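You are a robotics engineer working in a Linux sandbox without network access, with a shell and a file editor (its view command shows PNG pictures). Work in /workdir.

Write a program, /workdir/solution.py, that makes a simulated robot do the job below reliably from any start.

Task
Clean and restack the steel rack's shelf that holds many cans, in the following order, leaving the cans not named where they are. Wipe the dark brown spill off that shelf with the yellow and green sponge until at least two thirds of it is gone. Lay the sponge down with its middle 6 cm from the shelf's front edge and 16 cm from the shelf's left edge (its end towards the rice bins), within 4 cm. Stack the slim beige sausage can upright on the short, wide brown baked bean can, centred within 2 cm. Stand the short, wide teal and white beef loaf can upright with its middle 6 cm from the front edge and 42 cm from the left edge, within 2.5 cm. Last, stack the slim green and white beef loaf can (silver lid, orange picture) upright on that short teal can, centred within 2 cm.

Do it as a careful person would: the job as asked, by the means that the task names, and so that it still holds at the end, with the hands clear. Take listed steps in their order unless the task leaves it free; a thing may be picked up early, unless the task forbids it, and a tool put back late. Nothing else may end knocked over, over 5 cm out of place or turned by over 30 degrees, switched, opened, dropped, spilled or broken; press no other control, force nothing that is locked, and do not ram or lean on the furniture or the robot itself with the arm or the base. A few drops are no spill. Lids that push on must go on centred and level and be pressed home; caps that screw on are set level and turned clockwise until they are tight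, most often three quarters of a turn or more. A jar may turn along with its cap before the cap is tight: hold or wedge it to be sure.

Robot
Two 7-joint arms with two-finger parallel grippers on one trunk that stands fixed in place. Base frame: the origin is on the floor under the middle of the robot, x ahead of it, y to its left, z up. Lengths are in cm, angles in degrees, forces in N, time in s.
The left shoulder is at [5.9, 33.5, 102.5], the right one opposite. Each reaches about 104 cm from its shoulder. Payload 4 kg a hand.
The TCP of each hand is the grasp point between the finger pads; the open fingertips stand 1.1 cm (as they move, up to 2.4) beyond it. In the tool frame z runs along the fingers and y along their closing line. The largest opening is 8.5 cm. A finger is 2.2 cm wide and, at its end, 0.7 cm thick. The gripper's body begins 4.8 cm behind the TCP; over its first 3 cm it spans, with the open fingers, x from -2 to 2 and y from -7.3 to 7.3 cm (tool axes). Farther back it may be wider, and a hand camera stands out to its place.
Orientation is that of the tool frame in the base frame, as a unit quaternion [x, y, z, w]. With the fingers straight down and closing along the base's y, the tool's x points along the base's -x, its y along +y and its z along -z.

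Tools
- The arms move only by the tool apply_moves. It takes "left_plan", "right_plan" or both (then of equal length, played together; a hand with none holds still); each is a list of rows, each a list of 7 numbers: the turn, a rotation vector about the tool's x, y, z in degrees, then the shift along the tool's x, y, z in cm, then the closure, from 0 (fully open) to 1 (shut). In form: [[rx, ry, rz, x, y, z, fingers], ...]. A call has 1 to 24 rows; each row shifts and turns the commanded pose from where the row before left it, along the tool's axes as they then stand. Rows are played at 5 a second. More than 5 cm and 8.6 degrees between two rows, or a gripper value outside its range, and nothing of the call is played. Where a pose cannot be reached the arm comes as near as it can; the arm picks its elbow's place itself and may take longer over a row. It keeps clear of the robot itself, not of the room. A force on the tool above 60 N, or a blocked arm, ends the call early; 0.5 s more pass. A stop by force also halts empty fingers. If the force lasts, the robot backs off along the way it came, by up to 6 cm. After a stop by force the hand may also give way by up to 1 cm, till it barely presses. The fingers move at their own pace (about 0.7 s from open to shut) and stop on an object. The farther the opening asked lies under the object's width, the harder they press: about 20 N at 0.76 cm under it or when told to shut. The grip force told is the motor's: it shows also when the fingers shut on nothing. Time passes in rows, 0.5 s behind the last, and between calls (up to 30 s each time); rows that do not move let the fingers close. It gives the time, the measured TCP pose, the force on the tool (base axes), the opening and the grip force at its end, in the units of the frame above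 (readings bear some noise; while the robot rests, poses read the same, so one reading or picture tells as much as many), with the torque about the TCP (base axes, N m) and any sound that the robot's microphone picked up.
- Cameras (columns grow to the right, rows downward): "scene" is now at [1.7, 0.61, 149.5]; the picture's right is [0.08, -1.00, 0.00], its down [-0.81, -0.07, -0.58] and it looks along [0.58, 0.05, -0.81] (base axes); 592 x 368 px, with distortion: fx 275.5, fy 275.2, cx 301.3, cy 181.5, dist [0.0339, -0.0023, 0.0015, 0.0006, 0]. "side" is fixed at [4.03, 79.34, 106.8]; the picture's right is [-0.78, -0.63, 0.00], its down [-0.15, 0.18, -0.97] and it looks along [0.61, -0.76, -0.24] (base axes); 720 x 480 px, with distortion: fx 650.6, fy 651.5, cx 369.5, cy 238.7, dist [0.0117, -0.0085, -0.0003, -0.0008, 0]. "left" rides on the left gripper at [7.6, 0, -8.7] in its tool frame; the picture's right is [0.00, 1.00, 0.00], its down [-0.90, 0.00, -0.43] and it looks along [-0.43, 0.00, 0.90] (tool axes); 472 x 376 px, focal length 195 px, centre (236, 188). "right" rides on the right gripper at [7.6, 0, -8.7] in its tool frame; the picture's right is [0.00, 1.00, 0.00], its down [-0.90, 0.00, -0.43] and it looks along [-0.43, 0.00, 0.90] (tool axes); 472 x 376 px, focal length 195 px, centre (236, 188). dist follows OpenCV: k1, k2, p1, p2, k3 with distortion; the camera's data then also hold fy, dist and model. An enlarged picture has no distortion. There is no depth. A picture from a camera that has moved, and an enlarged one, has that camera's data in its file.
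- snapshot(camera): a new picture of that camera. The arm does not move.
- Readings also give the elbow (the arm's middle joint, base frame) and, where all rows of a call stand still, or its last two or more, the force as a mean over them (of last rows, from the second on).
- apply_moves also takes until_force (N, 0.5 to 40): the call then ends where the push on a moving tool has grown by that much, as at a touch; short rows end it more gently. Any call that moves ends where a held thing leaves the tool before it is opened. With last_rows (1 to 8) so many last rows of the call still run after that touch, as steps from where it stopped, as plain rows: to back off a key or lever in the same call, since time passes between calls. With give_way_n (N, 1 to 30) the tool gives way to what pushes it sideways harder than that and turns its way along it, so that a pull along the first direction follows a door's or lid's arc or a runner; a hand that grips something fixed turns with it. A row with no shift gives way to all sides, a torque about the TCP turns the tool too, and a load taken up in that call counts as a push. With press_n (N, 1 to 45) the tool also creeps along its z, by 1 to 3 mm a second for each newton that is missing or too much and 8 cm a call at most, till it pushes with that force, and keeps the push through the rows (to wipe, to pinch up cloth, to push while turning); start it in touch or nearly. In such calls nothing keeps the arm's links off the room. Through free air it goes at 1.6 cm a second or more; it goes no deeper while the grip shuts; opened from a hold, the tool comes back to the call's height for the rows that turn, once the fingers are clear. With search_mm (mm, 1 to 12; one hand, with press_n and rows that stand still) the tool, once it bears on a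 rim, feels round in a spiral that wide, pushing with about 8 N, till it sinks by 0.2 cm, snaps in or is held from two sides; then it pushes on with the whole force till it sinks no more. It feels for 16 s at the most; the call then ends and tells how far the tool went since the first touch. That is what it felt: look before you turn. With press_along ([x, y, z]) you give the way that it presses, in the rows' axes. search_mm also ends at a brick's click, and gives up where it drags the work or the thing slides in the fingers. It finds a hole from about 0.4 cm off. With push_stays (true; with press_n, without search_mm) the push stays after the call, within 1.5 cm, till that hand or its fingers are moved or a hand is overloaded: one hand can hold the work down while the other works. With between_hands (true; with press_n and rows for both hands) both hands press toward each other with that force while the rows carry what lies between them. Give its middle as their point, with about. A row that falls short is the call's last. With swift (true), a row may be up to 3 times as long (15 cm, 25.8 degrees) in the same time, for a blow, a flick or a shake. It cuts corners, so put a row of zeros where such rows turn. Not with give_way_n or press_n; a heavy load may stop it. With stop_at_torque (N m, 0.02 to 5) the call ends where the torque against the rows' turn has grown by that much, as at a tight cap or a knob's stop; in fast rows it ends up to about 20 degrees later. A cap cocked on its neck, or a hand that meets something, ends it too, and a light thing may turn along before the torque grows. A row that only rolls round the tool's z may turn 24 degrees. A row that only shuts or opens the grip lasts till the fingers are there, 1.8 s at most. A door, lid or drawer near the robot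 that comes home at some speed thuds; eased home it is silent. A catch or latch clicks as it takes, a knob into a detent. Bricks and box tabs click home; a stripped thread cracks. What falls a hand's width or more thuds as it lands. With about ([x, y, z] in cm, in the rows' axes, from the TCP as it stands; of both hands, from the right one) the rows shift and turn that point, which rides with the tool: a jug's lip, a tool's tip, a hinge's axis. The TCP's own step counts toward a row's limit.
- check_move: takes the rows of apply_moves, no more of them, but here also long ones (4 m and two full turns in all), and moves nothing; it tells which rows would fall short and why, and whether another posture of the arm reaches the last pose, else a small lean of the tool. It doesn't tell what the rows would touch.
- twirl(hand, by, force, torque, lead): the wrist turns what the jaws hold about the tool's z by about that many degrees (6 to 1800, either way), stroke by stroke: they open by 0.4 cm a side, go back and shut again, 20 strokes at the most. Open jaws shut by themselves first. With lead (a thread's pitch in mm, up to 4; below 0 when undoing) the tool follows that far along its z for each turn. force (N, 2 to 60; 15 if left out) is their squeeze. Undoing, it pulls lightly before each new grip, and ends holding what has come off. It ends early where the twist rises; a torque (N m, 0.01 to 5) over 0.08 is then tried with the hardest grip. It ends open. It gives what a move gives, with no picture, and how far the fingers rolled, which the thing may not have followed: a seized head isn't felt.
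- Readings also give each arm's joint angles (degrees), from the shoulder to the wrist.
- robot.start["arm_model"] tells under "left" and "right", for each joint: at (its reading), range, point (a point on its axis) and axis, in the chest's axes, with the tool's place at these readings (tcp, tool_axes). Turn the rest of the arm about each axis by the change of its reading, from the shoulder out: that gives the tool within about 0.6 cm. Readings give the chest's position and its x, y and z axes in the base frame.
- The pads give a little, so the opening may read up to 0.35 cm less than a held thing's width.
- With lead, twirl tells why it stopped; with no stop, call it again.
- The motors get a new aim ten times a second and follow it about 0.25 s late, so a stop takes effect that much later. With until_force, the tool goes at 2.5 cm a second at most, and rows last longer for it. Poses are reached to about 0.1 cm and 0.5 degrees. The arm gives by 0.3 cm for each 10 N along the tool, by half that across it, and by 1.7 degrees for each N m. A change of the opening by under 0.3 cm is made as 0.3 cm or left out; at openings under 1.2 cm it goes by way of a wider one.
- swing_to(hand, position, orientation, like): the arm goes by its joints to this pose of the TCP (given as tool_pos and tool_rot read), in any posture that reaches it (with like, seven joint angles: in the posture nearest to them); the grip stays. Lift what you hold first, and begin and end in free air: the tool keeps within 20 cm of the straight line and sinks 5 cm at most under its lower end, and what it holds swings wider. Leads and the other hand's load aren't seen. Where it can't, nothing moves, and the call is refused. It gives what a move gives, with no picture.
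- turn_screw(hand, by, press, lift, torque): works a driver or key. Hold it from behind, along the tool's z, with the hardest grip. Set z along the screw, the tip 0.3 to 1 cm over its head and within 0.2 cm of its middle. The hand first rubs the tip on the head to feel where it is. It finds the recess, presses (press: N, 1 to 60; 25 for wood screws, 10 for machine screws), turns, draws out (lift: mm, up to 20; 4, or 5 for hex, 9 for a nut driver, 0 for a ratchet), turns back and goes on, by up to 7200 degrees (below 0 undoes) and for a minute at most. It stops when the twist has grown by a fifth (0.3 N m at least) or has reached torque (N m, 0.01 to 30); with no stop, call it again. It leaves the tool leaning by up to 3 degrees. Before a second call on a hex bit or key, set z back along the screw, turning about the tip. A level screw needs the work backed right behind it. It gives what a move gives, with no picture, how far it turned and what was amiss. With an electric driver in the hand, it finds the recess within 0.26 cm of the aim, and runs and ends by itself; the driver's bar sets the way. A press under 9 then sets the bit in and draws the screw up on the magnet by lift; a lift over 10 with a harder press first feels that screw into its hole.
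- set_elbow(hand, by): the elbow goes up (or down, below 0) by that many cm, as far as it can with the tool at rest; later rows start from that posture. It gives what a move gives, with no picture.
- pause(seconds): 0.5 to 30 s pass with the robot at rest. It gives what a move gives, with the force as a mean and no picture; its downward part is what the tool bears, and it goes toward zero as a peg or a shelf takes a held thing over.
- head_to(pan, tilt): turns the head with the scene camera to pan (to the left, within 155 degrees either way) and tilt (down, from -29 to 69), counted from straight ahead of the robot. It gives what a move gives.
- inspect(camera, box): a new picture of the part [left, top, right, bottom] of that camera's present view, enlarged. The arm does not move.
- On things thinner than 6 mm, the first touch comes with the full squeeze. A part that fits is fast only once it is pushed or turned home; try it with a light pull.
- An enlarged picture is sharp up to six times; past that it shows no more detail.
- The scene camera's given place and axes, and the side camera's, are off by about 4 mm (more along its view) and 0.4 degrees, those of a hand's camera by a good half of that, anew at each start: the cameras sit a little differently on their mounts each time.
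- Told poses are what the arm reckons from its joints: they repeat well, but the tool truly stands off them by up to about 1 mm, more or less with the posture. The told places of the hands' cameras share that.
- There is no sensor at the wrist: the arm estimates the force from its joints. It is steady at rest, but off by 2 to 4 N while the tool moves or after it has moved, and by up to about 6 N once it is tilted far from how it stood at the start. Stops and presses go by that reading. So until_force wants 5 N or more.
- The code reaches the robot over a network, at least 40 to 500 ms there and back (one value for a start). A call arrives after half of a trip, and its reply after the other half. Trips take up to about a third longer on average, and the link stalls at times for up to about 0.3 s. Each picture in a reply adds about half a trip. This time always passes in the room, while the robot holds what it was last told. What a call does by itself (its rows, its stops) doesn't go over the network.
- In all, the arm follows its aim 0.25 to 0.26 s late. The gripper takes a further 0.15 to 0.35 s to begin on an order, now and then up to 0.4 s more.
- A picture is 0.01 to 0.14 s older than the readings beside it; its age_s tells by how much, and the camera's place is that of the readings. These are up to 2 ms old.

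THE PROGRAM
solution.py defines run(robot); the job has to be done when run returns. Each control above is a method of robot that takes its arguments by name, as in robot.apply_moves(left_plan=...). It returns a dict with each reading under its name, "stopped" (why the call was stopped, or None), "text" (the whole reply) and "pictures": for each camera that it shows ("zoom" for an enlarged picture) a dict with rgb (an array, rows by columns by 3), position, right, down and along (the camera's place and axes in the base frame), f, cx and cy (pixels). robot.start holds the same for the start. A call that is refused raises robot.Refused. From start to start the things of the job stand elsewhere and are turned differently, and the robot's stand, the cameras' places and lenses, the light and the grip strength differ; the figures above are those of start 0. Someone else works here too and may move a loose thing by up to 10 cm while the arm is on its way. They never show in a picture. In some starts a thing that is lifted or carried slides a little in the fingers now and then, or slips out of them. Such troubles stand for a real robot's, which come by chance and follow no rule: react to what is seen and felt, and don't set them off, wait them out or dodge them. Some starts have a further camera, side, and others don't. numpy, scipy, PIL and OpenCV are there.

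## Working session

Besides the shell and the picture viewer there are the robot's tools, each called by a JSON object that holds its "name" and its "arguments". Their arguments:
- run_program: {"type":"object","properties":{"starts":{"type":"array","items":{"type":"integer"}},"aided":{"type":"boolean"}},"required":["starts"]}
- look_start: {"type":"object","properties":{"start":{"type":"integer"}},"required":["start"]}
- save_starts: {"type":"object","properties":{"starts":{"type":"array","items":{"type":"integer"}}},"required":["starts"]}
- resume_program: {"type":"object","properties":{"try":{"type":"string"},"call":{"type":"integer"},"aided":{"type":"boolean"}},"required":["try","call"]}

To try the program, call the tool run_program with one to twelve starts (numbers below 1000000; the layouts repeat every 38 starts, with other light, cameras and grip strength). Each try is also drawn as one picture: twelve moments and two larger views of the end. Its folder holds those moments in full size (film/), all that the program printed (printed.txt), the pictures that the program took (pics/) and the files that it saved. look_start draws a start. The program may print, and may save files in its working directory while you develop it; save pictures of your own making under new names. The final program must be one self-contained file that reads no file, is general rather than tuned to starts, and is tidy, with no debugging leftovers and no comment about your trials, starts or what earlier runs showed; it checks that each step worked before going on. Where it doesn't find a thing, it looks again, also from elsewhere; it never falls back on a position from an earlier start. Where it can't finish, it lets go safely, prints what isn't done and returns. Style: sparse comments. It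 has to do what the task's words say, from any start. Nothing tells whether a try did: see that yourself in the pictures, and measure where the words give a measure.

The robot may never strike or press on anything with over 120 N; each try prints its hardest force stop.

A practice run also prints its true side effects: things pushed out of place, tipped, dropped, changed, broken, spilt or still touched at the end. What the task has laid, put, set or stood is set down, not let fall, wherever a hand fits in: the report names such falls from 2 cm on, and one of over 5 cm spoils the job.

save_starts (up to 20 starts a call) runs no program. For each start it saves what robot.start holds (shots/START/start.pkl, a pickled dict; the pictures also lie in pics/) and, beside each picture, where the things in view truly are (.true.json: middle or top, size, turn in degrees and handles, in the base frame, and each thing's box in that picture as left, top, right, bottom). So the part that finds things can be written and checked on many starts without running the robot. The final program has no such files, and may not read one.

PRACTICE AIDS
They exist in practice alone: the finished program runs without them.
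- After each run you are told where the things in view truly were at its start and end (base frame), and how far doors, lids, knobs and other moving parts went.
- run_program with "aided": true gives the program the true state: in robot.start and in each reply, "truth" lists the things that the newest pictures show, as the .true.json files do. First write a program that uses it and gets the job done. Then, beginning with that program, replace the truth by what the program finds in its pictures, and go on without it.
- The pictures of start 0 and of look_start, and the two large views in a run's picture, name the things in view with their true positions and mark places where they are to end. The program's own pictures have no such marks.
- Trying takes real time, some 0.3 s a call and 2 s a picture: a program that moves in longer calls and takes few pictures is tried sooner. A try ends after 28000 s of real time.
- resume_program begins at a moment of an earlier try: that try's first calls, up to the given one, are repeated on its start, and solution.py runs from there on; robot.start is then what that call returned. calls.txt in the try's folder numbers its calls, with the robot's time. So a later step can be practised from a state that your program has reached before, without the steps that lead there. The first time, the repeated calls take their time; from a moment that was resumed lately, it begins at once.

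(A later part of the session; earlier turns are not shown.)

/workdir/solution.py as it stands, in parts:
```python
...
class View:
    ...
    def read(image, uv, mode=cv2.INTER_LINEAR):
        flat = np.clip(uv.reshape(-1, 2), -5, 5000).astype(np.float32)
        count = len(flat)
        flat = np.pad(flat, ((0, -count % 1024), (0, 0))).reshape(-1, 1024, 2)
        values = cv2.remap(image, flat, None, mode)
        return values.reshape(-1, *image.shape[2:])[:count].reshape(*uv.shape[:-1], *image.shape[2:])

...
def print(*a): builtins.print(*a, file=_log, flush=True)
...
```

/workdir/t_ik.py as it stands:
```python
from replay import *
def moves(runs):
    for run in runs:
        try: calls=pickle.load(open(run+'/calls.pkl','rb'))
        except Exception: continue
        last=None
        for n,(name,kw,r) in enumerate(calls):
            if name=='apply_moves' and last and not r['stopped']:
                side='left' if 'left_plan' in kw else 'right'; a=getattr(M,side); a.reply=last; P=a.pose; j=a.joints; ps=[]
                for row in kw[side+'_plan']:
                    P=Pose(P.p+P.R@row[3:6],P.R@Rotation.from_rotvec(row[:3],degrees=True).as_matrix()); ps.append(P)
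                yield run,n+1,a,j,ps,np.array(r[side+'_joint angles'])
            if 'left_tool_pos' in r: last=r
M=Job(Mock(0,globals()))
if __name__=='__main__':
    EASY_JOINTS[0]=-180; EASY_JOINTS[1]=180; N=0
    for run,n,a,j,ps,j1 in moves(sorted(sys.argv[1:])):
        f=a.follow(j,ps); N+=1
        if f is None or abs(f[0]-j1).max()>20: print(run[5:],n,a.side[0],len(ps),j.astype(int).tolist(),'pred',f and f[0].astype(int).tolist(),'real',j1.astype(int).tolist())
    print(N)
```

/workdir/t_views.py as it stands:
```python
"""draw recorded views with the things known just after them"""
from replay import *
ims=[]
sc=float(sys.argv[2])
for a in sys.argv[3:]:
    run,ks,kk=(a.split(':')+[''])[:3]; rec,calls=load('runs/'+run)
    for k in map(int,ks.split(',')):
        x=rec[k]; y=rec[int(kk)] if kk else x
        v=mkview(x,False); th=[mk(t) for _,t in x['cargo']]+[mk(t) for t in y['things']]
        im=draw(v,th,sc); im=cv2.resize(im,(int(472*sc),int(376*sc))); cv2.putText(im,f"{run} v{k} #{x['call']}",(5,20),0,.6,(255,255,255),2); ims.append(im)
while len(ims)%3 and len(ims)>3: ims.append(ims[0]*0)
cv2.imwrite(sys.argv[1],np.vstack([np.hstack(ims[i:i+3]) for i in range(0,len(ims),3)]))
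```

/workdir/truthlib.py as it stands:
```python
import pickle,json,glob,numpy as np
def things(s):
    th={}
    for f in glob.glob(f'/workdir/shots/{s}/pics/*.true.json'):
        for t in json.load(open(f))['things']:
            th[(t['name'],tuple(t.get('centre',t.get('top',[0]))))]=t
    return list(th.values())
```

{"name": "run_program", "arguments": {"starts": [30,34,37,7], "aided": true}}

```text
start 30: the program ran to its end; ended at 264 s after 152 calls; force stops 0; side effects: none; picture: runs/015_start30/film.png
truly, at the start (base frame, cm): sponge middle [71.4, 23.3, 73.8]; rack can shelf top [75.0, -1.0, 72.2], turned -90.0 degrees; sausage can middle [71.3, -24.8, 76.6], turned -54.0 degrees; baked bean can middle [76.6, -11.8, 75.9], turned -99.0 degrees; family size beef loaf can middle [74.6, -31.7, 76.1], turned -116.0 degrees; small beef loaf can middle [77.0, 14.5, 76.6], turned -82.0 degrees; tomato mackerel can middle [81.6, -4.2, 110.8], turned -85.0 degrees
truly, at the end (base frame, cm): sponge middle [65.4, 28.8, 73.8]; rack can shelf top [75.0, -1.0, 72.2], turned -90.0 degrees; sausage can middle [77.1, -11.5, 84.1], turned -24.0 degrees; baked bean can middle [76.6, -11.8, 75.9], turned -98.0 degrees; family size beef loaf can middle [66.1, 2.9, 76.1], turned -100.0 degrees; small beef loaf can middle [66.0, 2.9, 84.4], turned -98.0 degrees; tuna can middle [84.3, -41.7, 75.1], turned -121.0 degrees; green pea can middle [77.4, 3.6, 76.6], turned -61.0 degrees; mixed pea can middle [83.7, -28.2, 76.6], turned -68.0 degrees; stick broom middle [78.4, -52.3, 49.5], turned -99.0 degrees; tomato sardine can middle [76.8, 38.5, 76.6], turned 21.0 degrees; brine sardine can middle [83.0, 25.9, 76.6], turned -41.0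 degrees; soy sauce sardine can middle [83.5, 10.0, 76.6], turned -53.0 degrees; chilli sardine can middle [83.4, 34.1, 76.6], turned -83.0 degrees; stick broom middle [84.2, -54.6, 49.5], turned -90.0 degrees; brine sardine can middle [84.2, -1.0, 76.6], turned -49.0 degrees
truly, parts that move: red rice glass lid turns from 0 (shut) to 122 (open) degrees: -0 at the start, -0 to -0 on the way, -0 at the end; scoop well glass lid turns from 0 (shut) to 122 (open) degrees: -0 at the start, -0 to -0 on the way, -0 at the end

start 34: the program ran to its end; ended at 207 s after 111 calls; force stops 0; side effects: sausage can tipped; picture: runs/015_start34/film.png
truly, at the start (base frame, cm): sponge middle [70.1, 33.3, 73.8]; rack can shelf top [80.0, -1.0, 72.2], turned -90.0 degrees; sausage can middle [76.3, -24.8, 76.6], turned -54.0 degrees; baked bean can middle [83.0, -13.9, 75.9], turned 124.0 degrees; family size beef loaf can middle [79.6, -31.7, 76.1], turned -116.0 degrees; small beef loaf can middle [82.0, 14.5, 76.6], turned -82.0 degrees; tomato mackerel can middle [86.6, -4.2, 110.8], turned -85.0 degrees
truly, at the end (base frame, cm): sponge middle [70.2, 28.9, 73.8]; rack can shelf top [80.0, -1.0, 72.2], turned -90.0 degrees; sausage can middle [74.7, -21.0, 74.9], turned -53.0 degrees; baked bean can middle [83.0, -13.9, 75.9], turned 124.0 degrees; family size beef loaf can middle [79.6, -31.7, 76.1], turned -116.0 degrees; small beef loaf can middle [82.0, 14.5, 76.6], turned -82.0 degrees; green pea can middle [82.4, 3.6, 76.6], turned -61.0 degrees; soy sauce sardine can middle [88.5, 10.0, 76.6], turned -53.0 degrees; brine sardine can middle [88.0, 25.9, 76.6], turned -41.0 degrees; mixed pea can middle [88.7, -28.2,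 76.6], turned -68.0 degrees; tomato sardine can middle [81.8, 38.5, 76.6], turned 21.0 degrees; chilli sardine can middle [88.4, 34.1, 76.6], turned -83.0 degrees; brine sardine can middle [89.2, -1.0, 76.6], turned -49.0 degrees; soy sauce pouch middle [68.0, -18.2, 47.7], turned -90.0 degrees; tuna can middle [89.3, -41.7, 75.1], turned -121.0 degrees; cane vinegar pouch middle [67.8, -8.6, 47.5], turned -90.0 degrees
truly, parts that move: scoop well glass lid turns from 0 (shut) to 122 (open) degrees: -0 at the start, -0 to -0 on the way, -0 at the end; red rice glass lid turns from 0 (shut) to 122 (open) degrees: -0 at the start, -0 to -0 on the way, -0 at the end
Stopped: the sausage can was not found. Not done: stack the sausage can on the baked bean can; put the teal beef loaf can in its place; stack the green beef loaf can on the teal beef loaf can.

start 37: the program ran to its end; ended at 220 s after 115 calls; force stops 0; side effects: sausage can tipped; picture: runs/015_start37/film.png
truly, at the start (base frame, cm): sponge middle [80.1, 33.2, 73.8]; rack can shelf top [85.1, 4.1, 72.2], turned -90.0 degrees; sausage can middle [81.3, -19.8, 76.6], turned -54.0 degrees; baked bean can middle [84.2, -6.3, 75.9], turned 9.0 degrees; family size beef loaf can middle [84.6, -26.7, 76.1], turned -116.0 degrees; small beef loaf can middle [87.0, 19.5, 76.6], turned -82.0 degrees
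truly, at the end (base frame, cm): sponge middle [75.3, 33.8, 73.8]; rack can shelf top [85.1, 4.1, 72.2], turned -90.0 degrees; sausage can middle [85.5, -15.8, 74.9], turned 171.0 degrees; baked bean can middle [84.2, -6.3, 75.9], turned 10.0 degrees; family size beef loaf can middle [84.6, -26.7, 76.1], turned -116.0 degrees; small beef loaf can middle [87.0, 19.5, 76.6], turned -82.0 degrees; tomato sardine can middle [86.8, 43.6, 76.6], turned 21.0 degrees; green pea can middle [87.4, 8.7, 76.6], turned -61.0 degrees; brine sardine can middle [93.0, 30.9, 76.6], turned -41.0 degrees; mixed pea can middle [93.7, -23.2, 76.6], turned -68.0 degrees; soy sauce sardine can middle [93.5, 15.1, 76.6], turned -53.0 degrees; chilli sardine can middle [93.4, 39.1, 76.6], turned -83.0 degrees; brine sardine can middle [94.2, 4.0, 76.6], turned -49.0 degrees; soy sauce pouch middle [73.0, -13.2, 47.7], turned -90.0 degrees; vermicelli pack middle [72.8, 43.5, 50.1], turned 0.0 degrees; tuna can middle [94.3, -36.7, 75.1], turned -121.0 degrees
truly, parts that move: scoop well glass lid turns from 0 (shut) to 122 (open) degrees: -0 at the start, -0 to -0 on the way, -0 at the end; red rice glass lid turns from 0 (shut) to 122 (open) degrees: -0 at the start, -0 to -0 on the way, -0 at the end
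Stopped: the sausage can was not found. Not done: stack the sausage can on the baked bean can; put the teal beef loaf can in its place; stack the green beef loaf can on the teal beef loaf can.

start 7: the program ran to its end; ended at 251 s after 137 calls; force stops 0; side effects: none; picture: runs/015_start7/film.png
truly, at the start (base frame, cm): sponge middle [59.2, 33.2, 73.8]; rack can shelf top [70.0, -1.0, 72.2], turned -90.0 degrees; sausage can middle [66.3, -24.8, 76.6], turned -54.0 degrees; baked bean can middle [72.7, -12.8, 75.9], turned -34.0 degrees; family size beef loaf can middle [69.6, -31.7, 76.1], turned -116.0 degrees; small beef loaf can middle [72.0, 14.5, 76.6], turned -82.0 degrees; green pea can middle [72.4, 3.6, 76.6], turned -61.0 degrees; tomato mackerel can middle [76.6, -4.2, 110.8], turned -85.0 degrees; brine sardine can middle [78.0, 25.9, 76.6], turned -41.0 degrees; soy sauce sardine can middle [78.5, 10.0, 76.6], turned -53.0 degrees; tomato sardine can middle [71.8, 38.5, 76.6], turned 21.0 degrees; chilli sardine can middle [78.4, 34.1, 76.6], turned -83.0 degrees; brine sardine can middle [79.2, -1.0, 76.6], turned -49.0 degrees; mixed pea can middle [78.7, -28.2, 76.6], turned -68.0 degrees; instant noodle cup middle [72.0, -25.5, 142.3], turned -88.0 degrees
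truly, at the end (base frame, cm): sponge middle [60.3, 28.7, 73.8]; rack can shelf top [70.0, -1.0, 72.2], turned -90.0 degrees; sausage can middle [63.7, -21.3, 76.6], turned -22.0 degrees; baked bean can middle [72.7, -12.8, 75.9], turned -34.0 degrees; family size beef loaf can middle [69.6, -31.7, 76.1], turned -116.0 degrees; small beef loaf can middle [72.0, 14.5, 76.6], turned -82.0 degrees; green pea can middle [72.4, 3.6, 76.6], turned -61.0 degrees; soy sauce sardine can middle [78.5, 10.0, 76.6], turned -53.0 degrees; brine sardine can middle [78.0, 25.9, 76.6], turned -41.0 degrees; mixed pea can middle [78.7, -28.2, 76.6], turned -68.0 degrees; brine sardine can middle [79.2, -1.0, 76.6], turned -49.0 degrees; tomato sardine can middle [71.8, 38.5, 76.6], turned 21.0 degrees; soy sauce pouch middle [58.0, -18.2, 47.7], turned -90.0 degrees; cane vinegar pouch middle [57.8, -8.6, 47.5], turned -90.0 degrees; chilli sardine can middle [78.4, 34.1, 76.6], turned -83.0 degrees; dark soy pouch middle [63.2, -17.8, 47.4], turned -90.0 degrees
truly, parts that move: red rice glass lid turns from 0 (shut) to 122 (open) degrees: -0 at the start, -0 to -0 on the way, -0 at the end; scoop well glass lid turns from 0 (shut) to 122 (open) degrees: -0 at the start, -0 to -0 on the way, -0 at the end
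Stopped: dev block. Not done: stack the sausage can on the baked bean can; put the teal beef loaf can in its place; stack the green beef loaf can on the teal beef loaf can.
```

```bash
cd /workdir && python ev.py runs/015_* | cut -c1-520; python t_ik.py runs/015_* | awk '$2>4' | cut -c1-170; python t_views.py /tmp/v.png 1 015_start34:19,20,21:23 015_start37:19,20,21:23
```

```text
015_start30 F60 S6:12 b.63/0.14 g.23/-0.00 s.32/0.01 t.24/0.00 W1/33 |sp |sa #65!the sausage can slipped S3:12 |sa |te |gr #113 v37 GONE 'green beef loaf can', [16.9, 30.4, 4.4] S3:12 |LL S4:12
015_start34 F65 S6:12 b.73/0.13 g.25/-0.00 s.39/0.03 t.45/0.00 W2/33 |sp |sa #66!the sausage can slipped S3:11btg |sa S3:11btg S3:11btg S3:11btg #91!the sausage can was not found |sa S3:11btg S3:11btg S3:11btg #108!the sausage can was not found #108!the sausage can was not found
015_start37 F70 S6:12 b.51/0.12 g.31/-0.00 s.43/0.01 t.35/0.00 W1/34 |sp |sa #69!the sausage can slipped S3:11gbt |sa S3:12gbt S3:12gbt S3:12gbt #94!the sausage can was not found |sa S3:11gbt S3:12gbt S3:12gbt #111!the sausage can was not found #111!the sausage can was not found
015_start7 F55 S6:12 b.62/0.19 g.26/-0.00 s.51/0.07 t.20/0.00 W1/32 |sp |sa #60!dev block |RO |sa |sa #97!dev block |RO |sa |sa #125!dev block #125!dev block
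015_start30 36 l 24 [40, 54, 14, 109, -32, -25, -1] pred None real [38, 54, 11, 109, -33, -26, 0]
015_start30 37 l 24 [38, 54, 11, 109, -33, -26, 0] pred None real [38, 54, 11, 109, -33, -26, 1]
```

View /tmp/v.png

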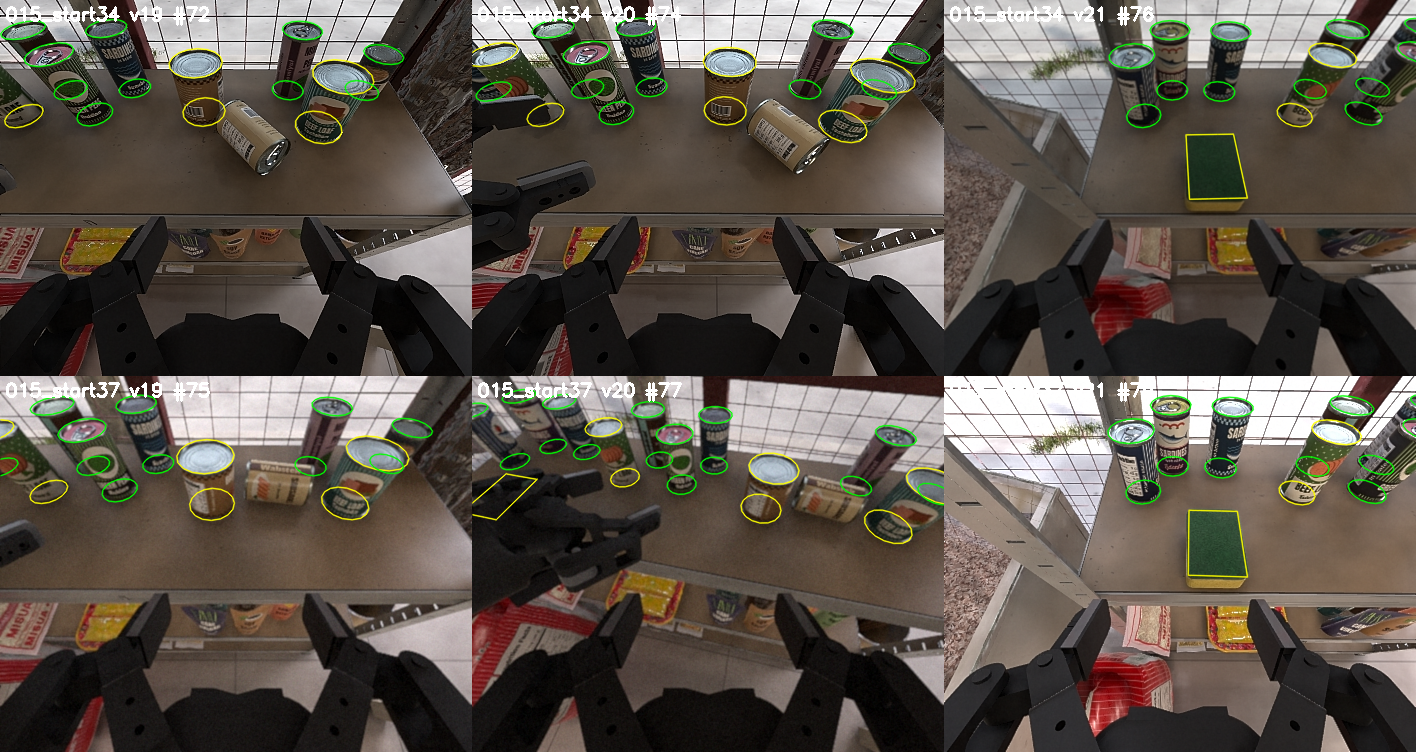

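```bash
cd /workdir && cat src/p[0-7]*.py > solution.py && wc solution.py && (python -m pyflakes solution.py; python -m pycodestyle --max-line-length=120 solution.py) 2>&1 | head; awk 'length>120{print FILENAME": "FNR}' solution.py; python - <<'E'
import ast,re,collections
src=open('solution.py').read(); t=ast.parse(src)
names=collections.Counter(re.findall(r'[A-Za-z_]\w*',src))
defs=[n.name for n in ast.walk(t) if isinstance(n,(ast.FunctionDef,ast.ClassDef))]+[n.id for n in ast.walk(t) if isinstance(n,ast.Name) and isinstance(n.ctx,ast.Store)]+[n.attr for n in ast.walk(t) if isinstance(n,ast.Attribute) and isinstance(n.ctx,ast.Store)]
print('once:',{d for d in defs if names[d]<2})
for f in ast.walk(t):
    if isinstance(f,ast.FunctionDef):
        loads={n.id for n in ast.walk(f) if isinstance(n,ast.Name) and isinstance(n.ctx,ast.Load)}
        un=[a.arg for a in f.args.args if a.arg not in loads and a.arg!='self']+[n.id for n in ast.walk(f) if isinstance(n,ast.Name) and isinstance(n.ctx,ast.Store) and n.id not in loads and n.id!='_']
        if un: print(f.name,un)
L=src.split('\n')
for i,l in enumerate(L):
    if re.match(r'(def|class|@)',l) and not L[i-1].startswith('@') and not (L[i-1]==L[i-2]=='' and L[i-3]!=''): print('blank',i+1,l)
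print([ (i+1) for i in range(len(L)-3) if L[i]==L[i+1]==L[i+2]==''])
E
grep -n "#\|print\|open(\|truth" solution.py
```

```text
 1752  9555 83590 solution.py
python3.13: No module named pyflakes
python3.13: No module named pycodestyle
once: set()
blank 614 class Pose(namedtuple("Pose", "p R")):
[]
22:# Places are (distance from the front edge, distance from the left edge).
682:# Within these angles the wrist stays bent upwards and does not flip.
712:# Straight edges of one half of the open gripper as its camera sees them: both ends, in the tool frame.
1019:            # A load stays over the shelf if it can, in case it slips.
1141:# The hand takes the approach and looks, then goes through the moves; the later poses and the spot
1142:# tell where it will work after that.
1752:        print(f"Stopped: {trouble}. Not done: {'; '.join(undone)}.")
```

```bash
cd /workdir && sed -i '1s/^/\n/' src/p40_arm.py && cat src/p[0-7]*.py > solution.py && sed -n 608,618p solution.py && python -c "import ast;ast.parse(open('solution.py').read())" && md5sum solution.py && cp solution.py final_v1.py; ls runs/014_start127/pics | head -5; head -50 runs/014_start127/calls.txt | cut -c1-90 | tail -14
```

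```text
    """The cells of the largest stain, or None."""
    mask = cv2.morphologyEx(stains(views, shelf, things)[0].astype(np.uint8), cv2.MORPH_CLOSE, np.ones((5, 5)))
    count, labels, stats, _ = cv2.connectedComponentsWithStats(mask)
    areas = stats[1:, cv2.CC_STAT_AREA] * SPILL_CELL ** 2
    return labels == 1 + np.argmax(areas) if count > 1 and areas.max() > 8 else None


class Pose(namedtuple("Pose", "p R")):
    """A place of the TCP and the tool's axes, as columns."""

    @staticmethod
7493ea6520f195d39e957907521f03da  solution.py
000_left.json
000_left.png
000_right.json
000_right.png
000_scene.json
37 96.7 s apply_moves
38 102.3 s apply_moves
39 103.7 s apply_moves
40 104.0 s snapshot
41 104.4 s snapshot
42 104.8 s snapshot
43 107.5 s apply_moves
44 109.0 s set_elbow
45 109.2 s snapshot
46 112.5 s apply_moves
47 115.2 s apply_moves
48 115.5 s snapshot
49 116.8 s apply_moves
50 118.1 s apply_moves
```

{"name": "run_program", "arguments": {"starts": [5001,5004,5007,5010,5013,5016,5019,5022,5025,5028,5031,5034], "aided": false}}

```text
start 5001: the program ran to its end; ended at 241 s after 130 calls; force stops 0; side effects: none; picture: runs/016_start5001/film.png
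truly, at the start (base frame, cm): sponge middle [69.8, 36.5, 73.8]; rack can shelf top [80.1, 9.0, 72.2], turned -90.0 degrees; sausage can middle [76.3, -14.8, 76.6], turned -54.0 degrees; baked bean can middle [81.5, -2.7, 75.9], turned -108.0 degrees; family size beef loaf can middle [79.6, -21.7, 76.1], turned -116.0 degrees; small beef loaf can middle [82.0, 24.5, 76.6], turned -82.0 degrees; tomato mackerel can middle [86.6, 5.8, 110.8], turned -85.0 degrees; green pea can middle [82.4, 13.6, 76.6], turned -61.0 degrees
truly, at the end (base frame, cm): sponge middle [70.2, 39.1, 73.8]; rack can shelf top [80.1, 9.0, 72.2], turned -90.0 degrees; sausage can middle [81.5, -2.7, 84.1], turned -15.0 degrees; baked bean can middle [81.5, -2.7, 75.9], turned -108.0 degrees; family size beef loaf can middle [71.1, 13.1, 76.1], turned -100.0 degrees; small beef loaf can middle [71.0, 13.1, 84.4], turned -82.0 degrees; tomato sardine can middle [81.8, 48.5, 76.6], turned 21.0 degrees; green pea can middle [82.4, 13.6, 76.6], turned -61.0 degrees; brine sardine can middle [88.0, 35.9, 76.6], turned -41.0 degrees; mixed pea can middle [88.7, -18.2, 76.6], turned -68.0 degrees; soy sauce sardine can middle [88.5, 20.0, 76.6], turned -53.0 degrees; chilli sardine can middle [88.4, 44.1, 76.6], turned -83.0 degrees; tuna can middle [89.3, -31.7, 75.1], turned -121.0 degrees; brine sardine can middle [89.2, 9.0, 76.6], turned -49.0 degrees; vermicelli pack middle [67.8, 48.5, 50.1], turned 0.0 degrees; soy sauce pouch middle [68.0, -8.2, 47.7], turned -90.0 degrees
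truly, parts that move: red rice glass lid turns from 0 (shut) to 122 (open) degrees: -0 at the start, -0 to -0 on the way, -0 at the end

start 5004: the program ran to its end; ended at 290 s after 142 calls; force stops 0; side effects: none; picture: runs/016_start5004/film.png
truly, at the start (base frame, cm): sponge middle [81.7, 32.5, 73.8]; rack can shelf top [85.1, 4.0, 72.2], turned -90.0 degrees; sausage can middle [81.3, -19.8, 76.6], turned -54.0 degrees; baked bean can middle [84.5, -8.2, 75.9], turned 84.0 degrees; family size beef loaf can middle [84.6, -26.7, 76.1], turned -116.0 degrees; small beef loaf can middle [87.0, 19.5, 76.6], turned -82.0 degrees; scoop well glass lid middle [23.9, 71.3, 80.0], turned to -0.0 degrees (shut 0.0, open 122.0); red rice glass lid middle [64.0, 71.4, 80.0], turned to -0.0 degrees (shut 0.0, open 122.0); empty sticky rice well lid middle [23.9, 102.4, 89.9], turned to -0.0 degrees (shut 0.0, open 80.0); rice scoop middle [24.3, 70.8, 60.2], turned -10.0 degrees; empty brown rice well lid middle [63.9, 102.4, 89.9], turned to -0.0 degrees (shut 0.0, open 80.0)
truly, at the end (base frame, cm): sponge middle [75.2, 34.0, 73.8]; rack can shelf top [85.1, 4.0, 72.2], turned -90.0 degrees; sausage can middle [84.4, -8.2, 84.1], turned -29.0 degrees; baked bean can middle [84.5, -8.2, 75.9], turned 84.0 degrees; family size beef loaf can middle [75.9, 7.9, 76.1], turned -110.0 degrees; small beef loaf can middle [75.8, 8.3, 84.4], turned -81.0 degrees; tomato sardine can middle [86.8, 43.5, 76.6], turned 21.0 degrees; green pea can middle [87.4, 8.6, 76.6], turned -61.0 degrees; brine sardine can middle [93.0, 30.9, 76.6], turned -41.0 degrees; mixed pea can middle [93.7, -23.2, 76.6], turned -68.0 degrees; soy sauce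 sardine can middle [93.5, 15.0, 76.6], turned -53.0 degrees; chilli sardine can middle [93.4, 39.1, 76.6], turned -83.0 degrees; tuna can middle [94.3, -36.7, 75.1], turned -121.0 degrees; brine sardine can middle [94.2, 4.0, 76.6], turned -49.0 degrees; vermicelli pack middle [72.8, 43.5, 50.1], turned 0.0 degrees; soy sauce pouch middle [73.0, -13.2, 47.7], turned -90.0 degrees
truly, parts that move: scoop well glass lid turns from 0 (shut) to 122 (open) degrees: -0 at the start, -0 to -0 on the way, -0 at the end; red rice glass lid turns from 0 (shut) to 122 (open) degrees: -0 at the start, -0 to -0 on the way, -0 at the end; empty sticky rice well lid turns from 0 (shut) to 80 (open) degrees: -0 at the start, -0 to -0 on the way, -0 at the end; empty brown rice well lid turns from 0 (shut) to 80 (open) degrees: -0 at the start, -0 to -0 on the way, -0 at the end

start 5007: the program ran to its end; ended at 317 s after 155 calls; force stops 0; side effects: none; picture: runs/016_start5007/film.png
truly, at the start (base frame, cm): sponge middle [58.8, 25.0, 73.8]; rack can shelf top [70.0, -1.0, 72.2], turned -90.0 degrees; sausage can middle [66.3, -24.8, 76.6], turned -54.0 degrees; baked bean can middle [71.0, -10.9, 75.9], turned 83.0 degrees; family size beef loaf can middle [69.6, -31.7, 76.1], turned -116.0 degrees; small beef loaf can middle [72.0, 14.5, 76.6], turned -82.0 degrees; tomato mackerel can middle [76.6, -4.2, 110.8], turned -85.0 degrees; mixed pea can middle [78.7, -28.2, 76.6], turned -68.0 degrees; green pea can middle [72.4, 3.6, 76.6], turned -61.0 degrees
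truly, at the end (base frame, cm): sponge middle [60.2, 29.0, 73.8]; rack can shelf top [70.0, -1.0, 72.2], turned -90.0 degrees; sausage can middle [71.2, -10.9, 84.1], turned -14.0 degrees; baked bean can middle [71.0, -10.9, 75.9], turned 83.0 degrees; family size beef loaf can middle [61.2, 3.0, 76.1], turned -101.0 degrees; small beef loaf can middle [61.0, 3.2, 84.4], turned -69.0 degrees; green pea can middle [72.4, 3.6, 76.6], turned -61.0 degrees; tuna can middle [79.3, -41.7, 75.1], turned -121.0 degrees; mixed pea can middle [78.7, -28.2, 76.6], turned -68.0 degrees; soy sauce sardine can middle [78.5, 10.0, 76.6], turned -53.0 degrees; brine sardine can middle [78.0, 25.9, 76.6], turned -41.0 degrees; tomato sardine can middle [71.8, 38.5, 76.6], turned 21.0 degrees; stick broom middle [73.4, -52.3, 49.5], turned -99.0 degrees; brine sardine can middle [79.2, -1.0, 76.6], turned -49.0 degrees; chilli sardine can middle [78.4, 34.1, 76.6], turned -83.0 degrees; coconut milk pouch middle [63.7, -37.3, 47.7], turned -90.0 degrees
truly, parts that move: red rice glass lid turns from 0 (shut) to 122 (open) degrees: -0 at the start, -0 to -0 on the way, -0 at the end; scoop well glass lid turns from 0 (shut) to 122 (open) degrees: -0 at the start, -0 to -0 on the way, -0 at the end

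start 5010: the program ran to its end; ended at 207 s after 107 calls; force stops 0; side effects: none; picture: runs/016_start5010/film.png
truly, at the start (base frame, cm): sponge middle [72.6, 20.8, 73.8]; rack can shelf top [80.0, -1.0, 72.2], turned -90.0 degrees; sausage can middle [76.3, -24.8, 76.6], turned -54.0 degrees; baked bean can middle [79.4, -11.3, 75.9], turned -24.0 degrees; family size beef loaf can middle [79.6, -31.7, 76.1], turned -116.0 degrees; small beef loaf can middle [82.0, 14.5, 76.6], turned -82.0 degrees; tomato mackerel can middle [86.6, -4.2, 110.8], turned -85.0 degrees
truly, at the end (base frame, cm): sponge middle [70.4, 29.2, 73.8]; rack can shelf top [80.0, -1.0, 72.2], turned -90.0 degrees; sausage can middle [79.3, -11.3, 84.1], turned -19.0 degrees; baked bean can middle [79.4, -11.3, 75.9], turned -24.0 degrees; family size beef loaf can middle [71.0, 2.8, 76.1], turned -100.0 degrees; small beef loaf can middle [88.3, 19.2, 76.6], turned -80.0 degrees; tomato sardine can middle [81.8, 38.5, 76.6], turned 21.0 degrees; green pea can middle [82.4, 3.6, 76.6], turned -61.0 degrees; brine sardine can middle [88.0, 25.9, 76.6], turned -41.0 degrees; mixed pea can middle [88.7, -28.2, 76.6], turned -68.0 degrees; soy sauce sardine can middle [88.5, 10.0, 76.6], turned -53.0 degrees; chilli sardine can middle [88.4, 34.1, 76.6], turned -83.0 degrees; tuna can middle [89.3, -41.7, 75.1], turned -121.0 degrees; brine sardine can middle [89.2, -1.0, 76.6], turned -49.0 degrees; soy sauce pouch middle [68.0, -18.2, 47.7], turned -90.0 degrees; vermicelli pack middle [67.8, 38.5, 50.1], turned 0.0 degrees
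truly, parts that move: scoop well glass lid turns from 0 (shut) to 122 (open) degrees: -0 at the start, -0 to -0 on the way, -0 at the end; red rice glass lid turns from 0 (shut) to 122 (open) degrees: -0 at the start, -0 to -0 on the way, -0 at the end
Stopped: no free way to take the green beef loaf can. Not done: stack the green beef loaf can on the teal beef loaf can.

start 5013: the program ran to its end; ended at 261 s after 144 calls; force stops 0; side effects: none; picture: runs/016_start5013/film.png
truly, at the start (base frame, cm): sponge middle [76.8, 26.8, 73.8]; rack can shelf top [80.1, -0.9, 72.2], turned -90.0 degrees; sausage can middle [76.3, -24.8, 76.6], turned -54.0 degrees; baked bean can middle [81.1, -15.2, 75.9], turned -60.0 degrees; family size beef loaf can middle [79.6, -31.7, 76.1], turned -116.0 degrees; small beef loaf can middle [80.0, 15.6, 76.6], turned -96.0 degrees; red rice glass lid middle [59.0, 66.4, 80.0], turned to -0.0 degrees (shut 0.0, open 122.0); scoop well glass lid middle [18.9, 66.3, 80.0], turned to -0.0 degrees (shut 0.0, open 122.0); empty brown rice well lid middle [58.8, 97.4, 89.9], turned to -0.0 degrees (shut 0.0, open 80.0); empty sticky rice well lid middle [18.9, 97.4, 89.9], turned to -0.0 degrees (shut 0.0, open 80.0)
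truly, at the end (base frame, cm): sponge middle [70.5, 29.1, 73.8]; rack can shelf top [80.1, -0.9, 72.2], turned -90.0 degrees; sausage can middle [81.1, -15.1, 84.1], turned -27.0 degrees; baked bean can middle [81.0, -15.2, 75.9], turned -60.0 degrees; family size beef loaf can middle [71.0, 3.2, 76.1], turned -100.0 degrees; small beef loaf can middle [70.9, 3.1, 84.4], turned -77.0 degrees; tomato sardine can middle [81.8, 38.6, 76.6], turned 21.0 degrees; green pea can middle [82.4, 3.7, 76.6], turned -61.0 degrees; brine sardine can middle [88.0, 25.9, 76.6], turned -41.0 degrees; soy sauce sardine can middle [88.5, 10.1, 76.6], turned -53.0 degrees; chilli sardine can middle [88.4, 34.1, 76.6], turned -83.0 degrees; brine sardine can middle [89.2, -1.0, 76.6], turned -49.0 degrees; vermicelli pack middle [67.8, 38.5, 50.1], turned 0.0 degrees; mixed pea can middle [88.7, -28.2, 76.6], turned -68.0 degrees; soy sauce pouch middle [68.0, -18.2, 47.7], turned -90.0 degrees; cane vinegar pouch middle [67.8, -8.6, 47.5], turned -90.0 degrees
truly, parts that move: red rice glass lid turns from 0 (shut) to 122 (open) degrees: -0 at the start, -0 to -0 on the way, -0 at the end; scoop well glass lid turns from 0 (shut) to 122 (open) degrees: -0 at the start, -0 to -0 on the way, -0 at the end; empty brown rice well lid turns from 0 (shut) to 80 (open) degrees: -0 at the start, -0 to -0 on the way, -0 at the end; empty sticky rice well lid turns from 0 (shut) to 80 (open) degrees: -0 at the start, -0 to -0 on the way, -0 at the end

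start 5016: the program ran to its end; ended at 266 s after 130 calls; force stops 0; side effects: none; picture: runs/016_start5016/film.png
truly, at the start (base frame, cm): sponge middle [64.1, 37.6, 73.8]; rack can shelf top [75.1, 4.0, 72.2], turned -90.0 degrees; sausage can middle [71.3, -19.8, 76.6], turned -54.0 degrees; baked bean can middle [76.0, -10.2, 75.9], turned -60.0 degrees; family size beef loaf can middle [74.6, -26.7, 76.1], turned -116.0 degrees; small beef loaf can middle [77.0, 19.5, 76.6], turned -82.0 degrees; tomato mackerel can middle [81.6, 0.8, 110.8], turned -85.0 degrees
truly, at the end (base frame, cm): sponge middle [65.3, 33.8, 73.8]; rack can shelf top [75.1, 4.0, 72.2], turned -90.0 degrees; sausage can middle [75.9, -10.3, 84.1], turned -23.0 degrees; baked bean can middle [76.0, -10.2, 75.9], turned -60.0 degrees; family size beef loaf can middle [65.9, 7.8, 76.1], turned -99.0 degrees; small beef loaf can middle [65.9, 7.8, 84.4], turned -81.0 degrees; green pea can middle [77.4, 8.6, 76.6], turned -61.0 degrees; tomato sardine can middle [76.8, 43.5, 76.6], turned 21.0 degrees; soy sauce sardine can middle [83.5, 15.0, 76.6], turned -53.0 degrees; brine sardine can middle [83.0, 30.9, 76.6], turned -41.0 degrees; mixed pea can middle [83.7, -23.2, 76.6], turned -68.0 degrees; soy sauce pouch middle [63.0, -13.2, 47.7], turned -90.0 degrees; chilli sardine can middle [83.4, 39.1, 76.6], turned -83.0 degrees; cane vinegar pouch middle [62.8, -3.6, 47.5], turned -90.0 degrees; brine sardine can middle [84.2, 4.0, 76.6], turned -49.0 degrees; vermicelli pack middle [62.8, 43.5, 50.1], turned 0.0 degrees
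truly, parts that move: red rice glass lid turns from 0 (shut) to 122 (open) degrees: -0 at the start, -0 to -0 on the way, -0 at the end

start 5019: the program ran to its end; ended at 297 s after 162 calls; force stops 0; side effects: none; picture: runs/016_start5019/film.png
truly, at the start (base frame, cm): sponge middle [66.3, 41.0, 73.8]; rack can shelf top [75.1, 4.0, 72.2], turned -90.0 degrees; sausage can middle [71.3, -19.8, 76.6], turned -54.0 degrees; baked bean can middle [76.9, -7.3, 75.9], turned 53.0 degrees; family size beef loaf can middle [74.6, -26.7, 76.1], turned -116.0 degrees; small beef loaf can middle [75.2, 18.9, 76.6], turned -14.0 degrees; tomato mackerel can middle [81.6, 0.8, 110.8], turned -85.0 degrees; green pea can middle [77.4, 8.6, 76.6], turned -61.0 degrees; tomato sardine can middle [76.8, 43.5, 76.6], turned 21.0 degrees; mixed pea can middle [83.7, -23.2, 76.6], turned -68.0 degrees
truly, at the end (base frame, cm): sponge middle [65.2, 33.5, 73.8]; rack can shelf top [75.1, 4.0, 72.2], turned -90.0 degrees; sausage can middle [76.7, -7.6, 84.1], turned -13.0 degrees; baked bean can middle [76.9, -7.3, 75.9], turned 53.0 degrees; family size beef loaf can middle [66.0, 7.7, 76.1], turned -99.0 degrees; small beef loaf can middle [65.8, 7.9, 84.4], turned -14.0 degrees; green pea can middle [77.4, 8.6, 76.6], turned -61.0 degrees; tuna can middle [84.3, -36.7, 75.1], turned -121.0 degrees; soy sauce sardine can middle [83.5, 15.0, 76.6], turned -53.0 degrees; mixed pea can middle [83.7, -23.2, 76.6], turned -68.0 degrees; brine sardine can middle [84.2, 4.0, 76.6], turned -49.0 degrees; stick broom middle [78.4, -47.3, 49.5], turned -99.0 degrees; brine sardine can middle [83.0, 30.9, 76.6], turned -41.0 degrees; tomato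 sardine can middle [76.8, 43.5, 76.6], turned 21.0 degrees; stick broom middle [84.2, -49.6, 49.5], turned -90.0 degrees; chilli sardine can middle [83.4, 39.1, 76.6], turned -83.0 degrees
truly, parts that move: red rice glass lid turns from 0 (shut) to 122 (open) degrees: -0 at the start, -0 to -0 on the way, -0 at the end

start 5022: the program ran to its end; ended at 219 s after 120 calls; force stops 0; side effects: none; picture: runs/016_start5022/film.png
truly, at the start (base frame, cm): sponge middle [69.0, 25.6, 73.8]; rack can shelf top [75.0, -1.0, 72.2], turned -90.0 degrees; sausage can middle [71.3, -24.8, 76.6], turned -54.0 degrees; baked bean can middle [77.1, -15.2, 75.9], turned 173.0 degrees; family size beef loaf can middle [74.6, -31.7, 76.1], turned -116.0 degrees; small beef loaf can middle [77.0, 14.5, 76.6], turned -82.0 degrees; tomato mackerel can middle [81.6, -4.2, 110.8], turned -85.0 degrees
truly, at the end (base frame, cm): sponge middle [65.1, 29.6, 73.8]; rack can shelf top [75.0, -1.0, 72.2], turned -90.0 degrees; sausage can middle [76.8, -15.2, 84.1], turned -23.0 degrees; baked bean can middle [77.1, -15.2, 75.9], turned 173.0 degrees; family size beef loaf can middle [66.0, 3.3, 76.1], turned -99.0 degrees; small beef loaf can middle [65.9, 3.2, 84.4], turned -82.0 degrees; green pea can middle [77.4, 3.6, 76.6], turned -61.0 degrees; soy sauce sardine can middle [83.5, 10.0, 76.6], turned -53.0 degrees; brine sardine can middle [83.0, 25.9, 76.6], turned -41.0 degrees; mixed pea can middle [83.7, -28.2, 76.6], turned -68.0 degrees; soy sauce pouch middle [63.0, -18.2, 47.7], turned -90.0 degrees; cane vinegar pouch middle [62.8, -8.6, 47.5], turned -90.0 degrees; tomato sardine can middle [76.8, 38.5, 76.6], turned 21.0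 degrees; brine sardine can middle [84.2, -1.0, 76.6], turned -49.0 degrees; white vinegar pouch middle [67.9, -9.1, 47.7], turned -90.0 degrees; dark soy pouch middle [68.2, -17.8, 47.4], turned -90.0 degrees
truly, parts that move: red rice glass lid turns from 0 (shut) to 122 (open) degrees: -0 at the start, -0 to -0 on the way, -0 at the end; scoop well glass lid turns from 0 (shut) to 122 (open) degrees: -0 at the start, -0 to -0 on the way, -0 at the end

start 5025: the program ran to its end; ended at 309 s after 147 calls; force stops 0; side effects: none; picture: runs/016_start5025/film.png
truly, at the start (base frame, cm): sponge middle [76.1, 34.3, 73.8]; rack can shelf top [85.1, 4.1, 72.2], turned -90.0 degrees; sausage can middle [81.3, -19.8, 76.6], turned -54.0 degrees; baked bean can middle [84.1, -7.9, 75.9], turned 141.0 degrees; family size beef loaf can middle [84.6, -26.7, 76.1], turned -116.0 degrees; small beef loaf can middle [87.0, 19.5, 76.6], turned -82.0 degrees; scoop well glass lid middle [23.9, 71.3, 80.0], turned to -0.0 degrees (shut 0.0, open 122.0)
truly, at the end (base frame, cm): sponge middle [75.5, 34.1, 73.8]; rack can shelf top [85.1, 4.1, 72.2], turned -90.0 degrees; sausage can middle [84.1, -7.9, 84.1], turned -30.0 degrees; baked bean can middle [84.1, -7.9, 75.9], turned 141.0 degrees; family size beef loaf can middle [76.0, 7.9, 76.1], turned -101.0 degrees; small beef loaf can middle [76.0, 8.0, 84.4], turned -93.0 degrees; tomato sardine can middle [86.8, 43.6, 76.6], turned 21.0 degrees; green pea can middle [87.4, 8.7, 76.6], turned -61.0 degrees; brine sardine can middle [93.0, 30.9, 76.6], turned -41.0 degrees; mixed pea can middle [93.7, -23.2, 76.6], turned -68.0 degrees; soy sauce sardine can middle [93.5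, 15.1, 76.6], turned -53.0 degrees; chilli sardine can middle [93.4, 39.1, 76.6], turned -83.0 degrees; tuna can middle [94.3, -36.7, 75.1], turned -121.0 degrees; brine sardine can middle [94.2, 4.0, 76.6], turned -49.0 degrees; vermicelli pack middle [72.8, 43.5, 50.1], turned 0.0 degrees; soy sauce pouch middle [73.0, -13.2, 47.7], turned -90.0 degrees
truly, parts that move: scoop well glass lid turns from 0 (shut) to 122 (open) degrees: -0 at the start, -0 to -0 on the way, -0 at the end; red rice glass lid turns from 0 (shut) to 122 (open) degrees: -0 at the start, -0 to -0 on the way, -0 at the end

start 5028: the program ran to its end; ended at 260 s after 133 calls; force stops 0; side effects: none; picture: runs/016_start5028/film.png
truly, at the start (base frame, cm): sponge middle [55.6, 34.4, 73.8]; rack can shelf top [65.1, 4.0, 72.2], turned -90.0 degrees; sausage can middle [61.3, -19.8, 76.6], turned -54.0 degrees; baked bean can middle [66.0, -10.2, 75.9], turned -60.0 degrees; family size beef loaf can middle [64.6, -26.7, 76.1], turned -116.0 degrees; small beef loaf can middle [67.0, 19.5, 76.6], turned -82.0 degrees; tomato mackerel can middle [71.6, 0.8, 110.8], turned -85.0 degrees; mixed pea can middle [73.7, -23.2, 76.6], turned -68.0 degrees; green pea can middle [67.4, 8.6, 76.6], turned -61.0 degrees; brine sardine can middle [74.2, 4.0, 76.6], turned -49.0 degrees
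truly, at the end (base frame, cm): sponge middle [55.2, 33.6, 73.8]; rack can shelf top [65.1, 4.0, 72.2], turned -90.0 degrees; sausage can middle [66.2, -10.1, 84.1], turned -28.0 degrees; baked bean can middle [66.1, -10.2, 75.9], turned -60.0 degrees; family size beef loaf can middle [56.0, 7.9, 76.1], turned -100.0 degrees; small beef loaf can middle [55.9, 7.9, 84.4], turned -69.0 degrees; green pea can middle [67.4, 8.6, 76.6], turned -61.0 degrees; mixed pea can middle [73.7, -23.2, 76.6], turned -68.0 degrees; tuna can middle [74.3, -36.7, 75.1], turned -121.0 degrees; soy sauce sardine can middle [73.5, 15.0, 76.6], turned -53.0 degrees; brine sardine can middle [73.0, 30.9, 76.6], turned -41.0 degrees; brine sardine can middle [74.2, 4.0, 76.6], turned -49.0 degrees; tomato sardine can middle [66.8, 43.5, 76.6], turned 21.0 degrees; chilli sardine can middle [73.4, 39.1, 76.6], turned -83.0 degrees; stick broom middle [68.4, -47.3, 49.5], turned -99.0 degrees; ketchup pouch middle [56.6, -22.5, 46.8], turned -85.0 degrees
truly, parts that move: red rice glass lid turns from 0 (shut) to 122 (open) degrees: -0 at the start, -0 to -0 on the way, -0 at the end

start 5031: the program ran to its end; ended at 227 s after 130 calls; force stops 0; side effects: none; picture: runs/016_start5031/film.png
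truly, at the start (base frame, cm): sponge middle [64.8, 33.6, 73.8]; rack can shelf top [75.1, 4.0, 72.2], turned -90.0 degrees; sausage can middle [71.3, -19.8, 76.6], turned -54.0 degrees; baked bean can middle [76.0, -10.2, 75.9], turned -60.0 degrees; family size beef loaf can middle [74.6, -26.7, 76.1], turned -116.0 degrees; small beef loaf can middle [77.0, 19.5, 76.6], turned -82.0 degrees; tomato mackerel can middle [81.6, 0.8, 110.8], turned -85.0 degrees; mixed pea can middle [83.7, -23.2, 76.6], turned -68.0 degrees; tomato sardine can middle [76.8, 43.5, 76.6], turned 21.0 degrees; green pea can middle [77.4, 8.6, 76.6], turned -61.0 degrees
truly, at the end (base frame, cm): sponge middle [65.5, 33.8, 73.8]; rack can shelf top [75.1, 4.0, 72.2], turned -90.0 degrees; sausage can middle [75.9, -10.4, 84.1], turned -27.0 degrees; baked bean can middle [76.0, -10.2, 75.9], turned -60.0 degrees; family size beef loaf can middle [66.0, 7.7, 76.1], turned -100.0 degrees; small beef loaf can middle [66.0, 7.8, 84.4], turned -82.0 degrees; green pea can middle [77.4, 8.6, 76.6], turned -61.0 degrees; tomato sardine can middle [76.8, 43.5, 76.6], turned 21.0 degrees; soy sauce sardine can middle [83.5, 15.0, 76.6], turned -53.0 degrees; brine sardine can middle [83.0, 30.9, 76.6], turned -41.0 degrees; mixed pea can middle [83.7, -23.2, 76.6], turned -68.0 degrees; soy sauce pouch middle [63.0, -13.2, 47.7], turned -90.0 degrees; chilli sardine can middle [83.4, 39.1, 76.6], turned -83.0 degrees; cane vinegar pouch middle [62.8, -3.6, 47.5], turned -90.0 degrees; brine sardine can middle [84.2, 4.0, 76.6], turned -49.0 degrees; vermicelli pack middle [62.8, 43.5, 50.1], turned 0.0 degrees
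truly, parts that move: red rice glass lid turns from 0 (shut) to 122 (open) degrees: -0 at the start, -0 to -0 on the way, -0 at the end

start 5034: the program ran to its end; ended at 277 s after 134 calls; force stops 0; side effects: none; picture: runs/016_start5034/film.png
truly, at the start (base frame, cm): sponge middle [78.3, 25.1, 73.8]; rack can shelf top [80.0, -1.0, 72.2], turned -90.0 degrees; sausage can middle [76.3, -24.8, 76.6], turned -54.0 degrees; baked bean can middle [81.0, -15.2, 75.9], turned -60.0 degrees; family size beef loaf can middle [79.6, -31.7, 76.1], turned -116.0 degrees; small beef loaf can middle [82.0, 14.5, 76.6], turned -82.0 degrees; tomato mackerel can middle [86.6, -4.2, 110.8], turned -85.0 degrees; green pea can middle [82.4, 3.6, 76.6], turned -61.0 degrees
truly, at the end (base frame, cm): sponge middle [70.3, 29.2, 73.8]; rack can shelf top [80.0, -1.0, 72.2], turned -90.0 degrees; sausage can middle [81.2, -15.2, 84.1], turned -27.0 degrees; baked bean can middle [81.1, -15.2, 75.9], turned -60.0 degrees; family size beef loaf can middle [71.0, 3.1, 76.1], turned -82.0 degrees; small beef loaf can middle [70.9, 3.2, 84.4], turned -82.0 degrees; tomato sardine can middle [81.8, 38.5, 76.6], turned 21.0 degrees; green pea can middle [82.4, 3.6, 76.6], turned -61.0 degrees; brine sardine can middle [88.0, 25.9, 76.6], turned -41.0 degrees; soy sauce sardine can middle [88.5, 10.0, 76.6], turned -53.0 degrees; chilli sardine can middle [88.4, 34.1, 76.6], turned -83.0 degrees; vermicelli pack middle [67.8, 38.5, 50.1], turned 0.0 degrees; brine sardine can middle [89.2, -1.0, 76.6], turned -49.0 degrees; mixed pea can middle [88.7, -28.2, 76.6], turned -68.0 degrees; soy sauce pouch middle [68.0, -18.2, 47.7], turned -90.0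 degrees; cane vinegar pouch middle [67.8, -8.6, 47.5], turned -90.0 degrees
truly, parts that move: scoop well glass lid turns from 0 (shut) to 122 (open) degrees: -0 at the start, -0 to -0 on the way, -0 at the end; red rice glass lid turns from 0 (shut) to 122 (open) degrees: -0 at the start, -0 to -0 on the way, -0 at the end
```

```bash
cd /workdir && ls runs/016_start5010/pics | grep png | tail -12 | tr '\n' ' '; tail -16 runs/016_start5010/calls.txt | tr '\n' ';'; python - <<'E'
import cv2,glob,numpy as np
f=sorted(glob.glob('runs/016_start5010/pics/*left.png'))[-5:-1]
cv2.imwrite('/tmp/v.png',np.hstack([cv2.imread(x) for x in f[:3]])); print(open(f[0][:-3]+'json').read()[:500])
E
```

```text
101_right.png 104_right.png 105_left.png 108_right.png 109_left.png 115_right.png 120_left.png 122_left.png 124_left.png 127_left.png 130_left.png 132_right.png 92 174.3 s apply_moves;93 174.4 s snapshot;94 178.6 s apply_moves;95 179.6 s set_elbow;96 181.5 s apply_moves;97 181.6 s snapshot;98 184.6 s apply_moves;99 184.7 s snapshot;100 187.0 s apply_moves;101 187.1 s snapshot;102 188.9 s apply_moves;103 189.0 s snapshot;104 204.5 s apply_moves;105 204.6 s snapshot;106 206.5 s apply_moves;107 206.6 s snapshot;{"position": [67.5, 17.5, 88.0], "right": [-0.2085, -0.978, 0.0005], "down": [-0.6104, 0.1298, -0.7814], "along": [0.7642, -0.1633, -0.624], "f": 195.1, "cx": 236.0, "cy": 188.0, "age_s": 0.05}
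```

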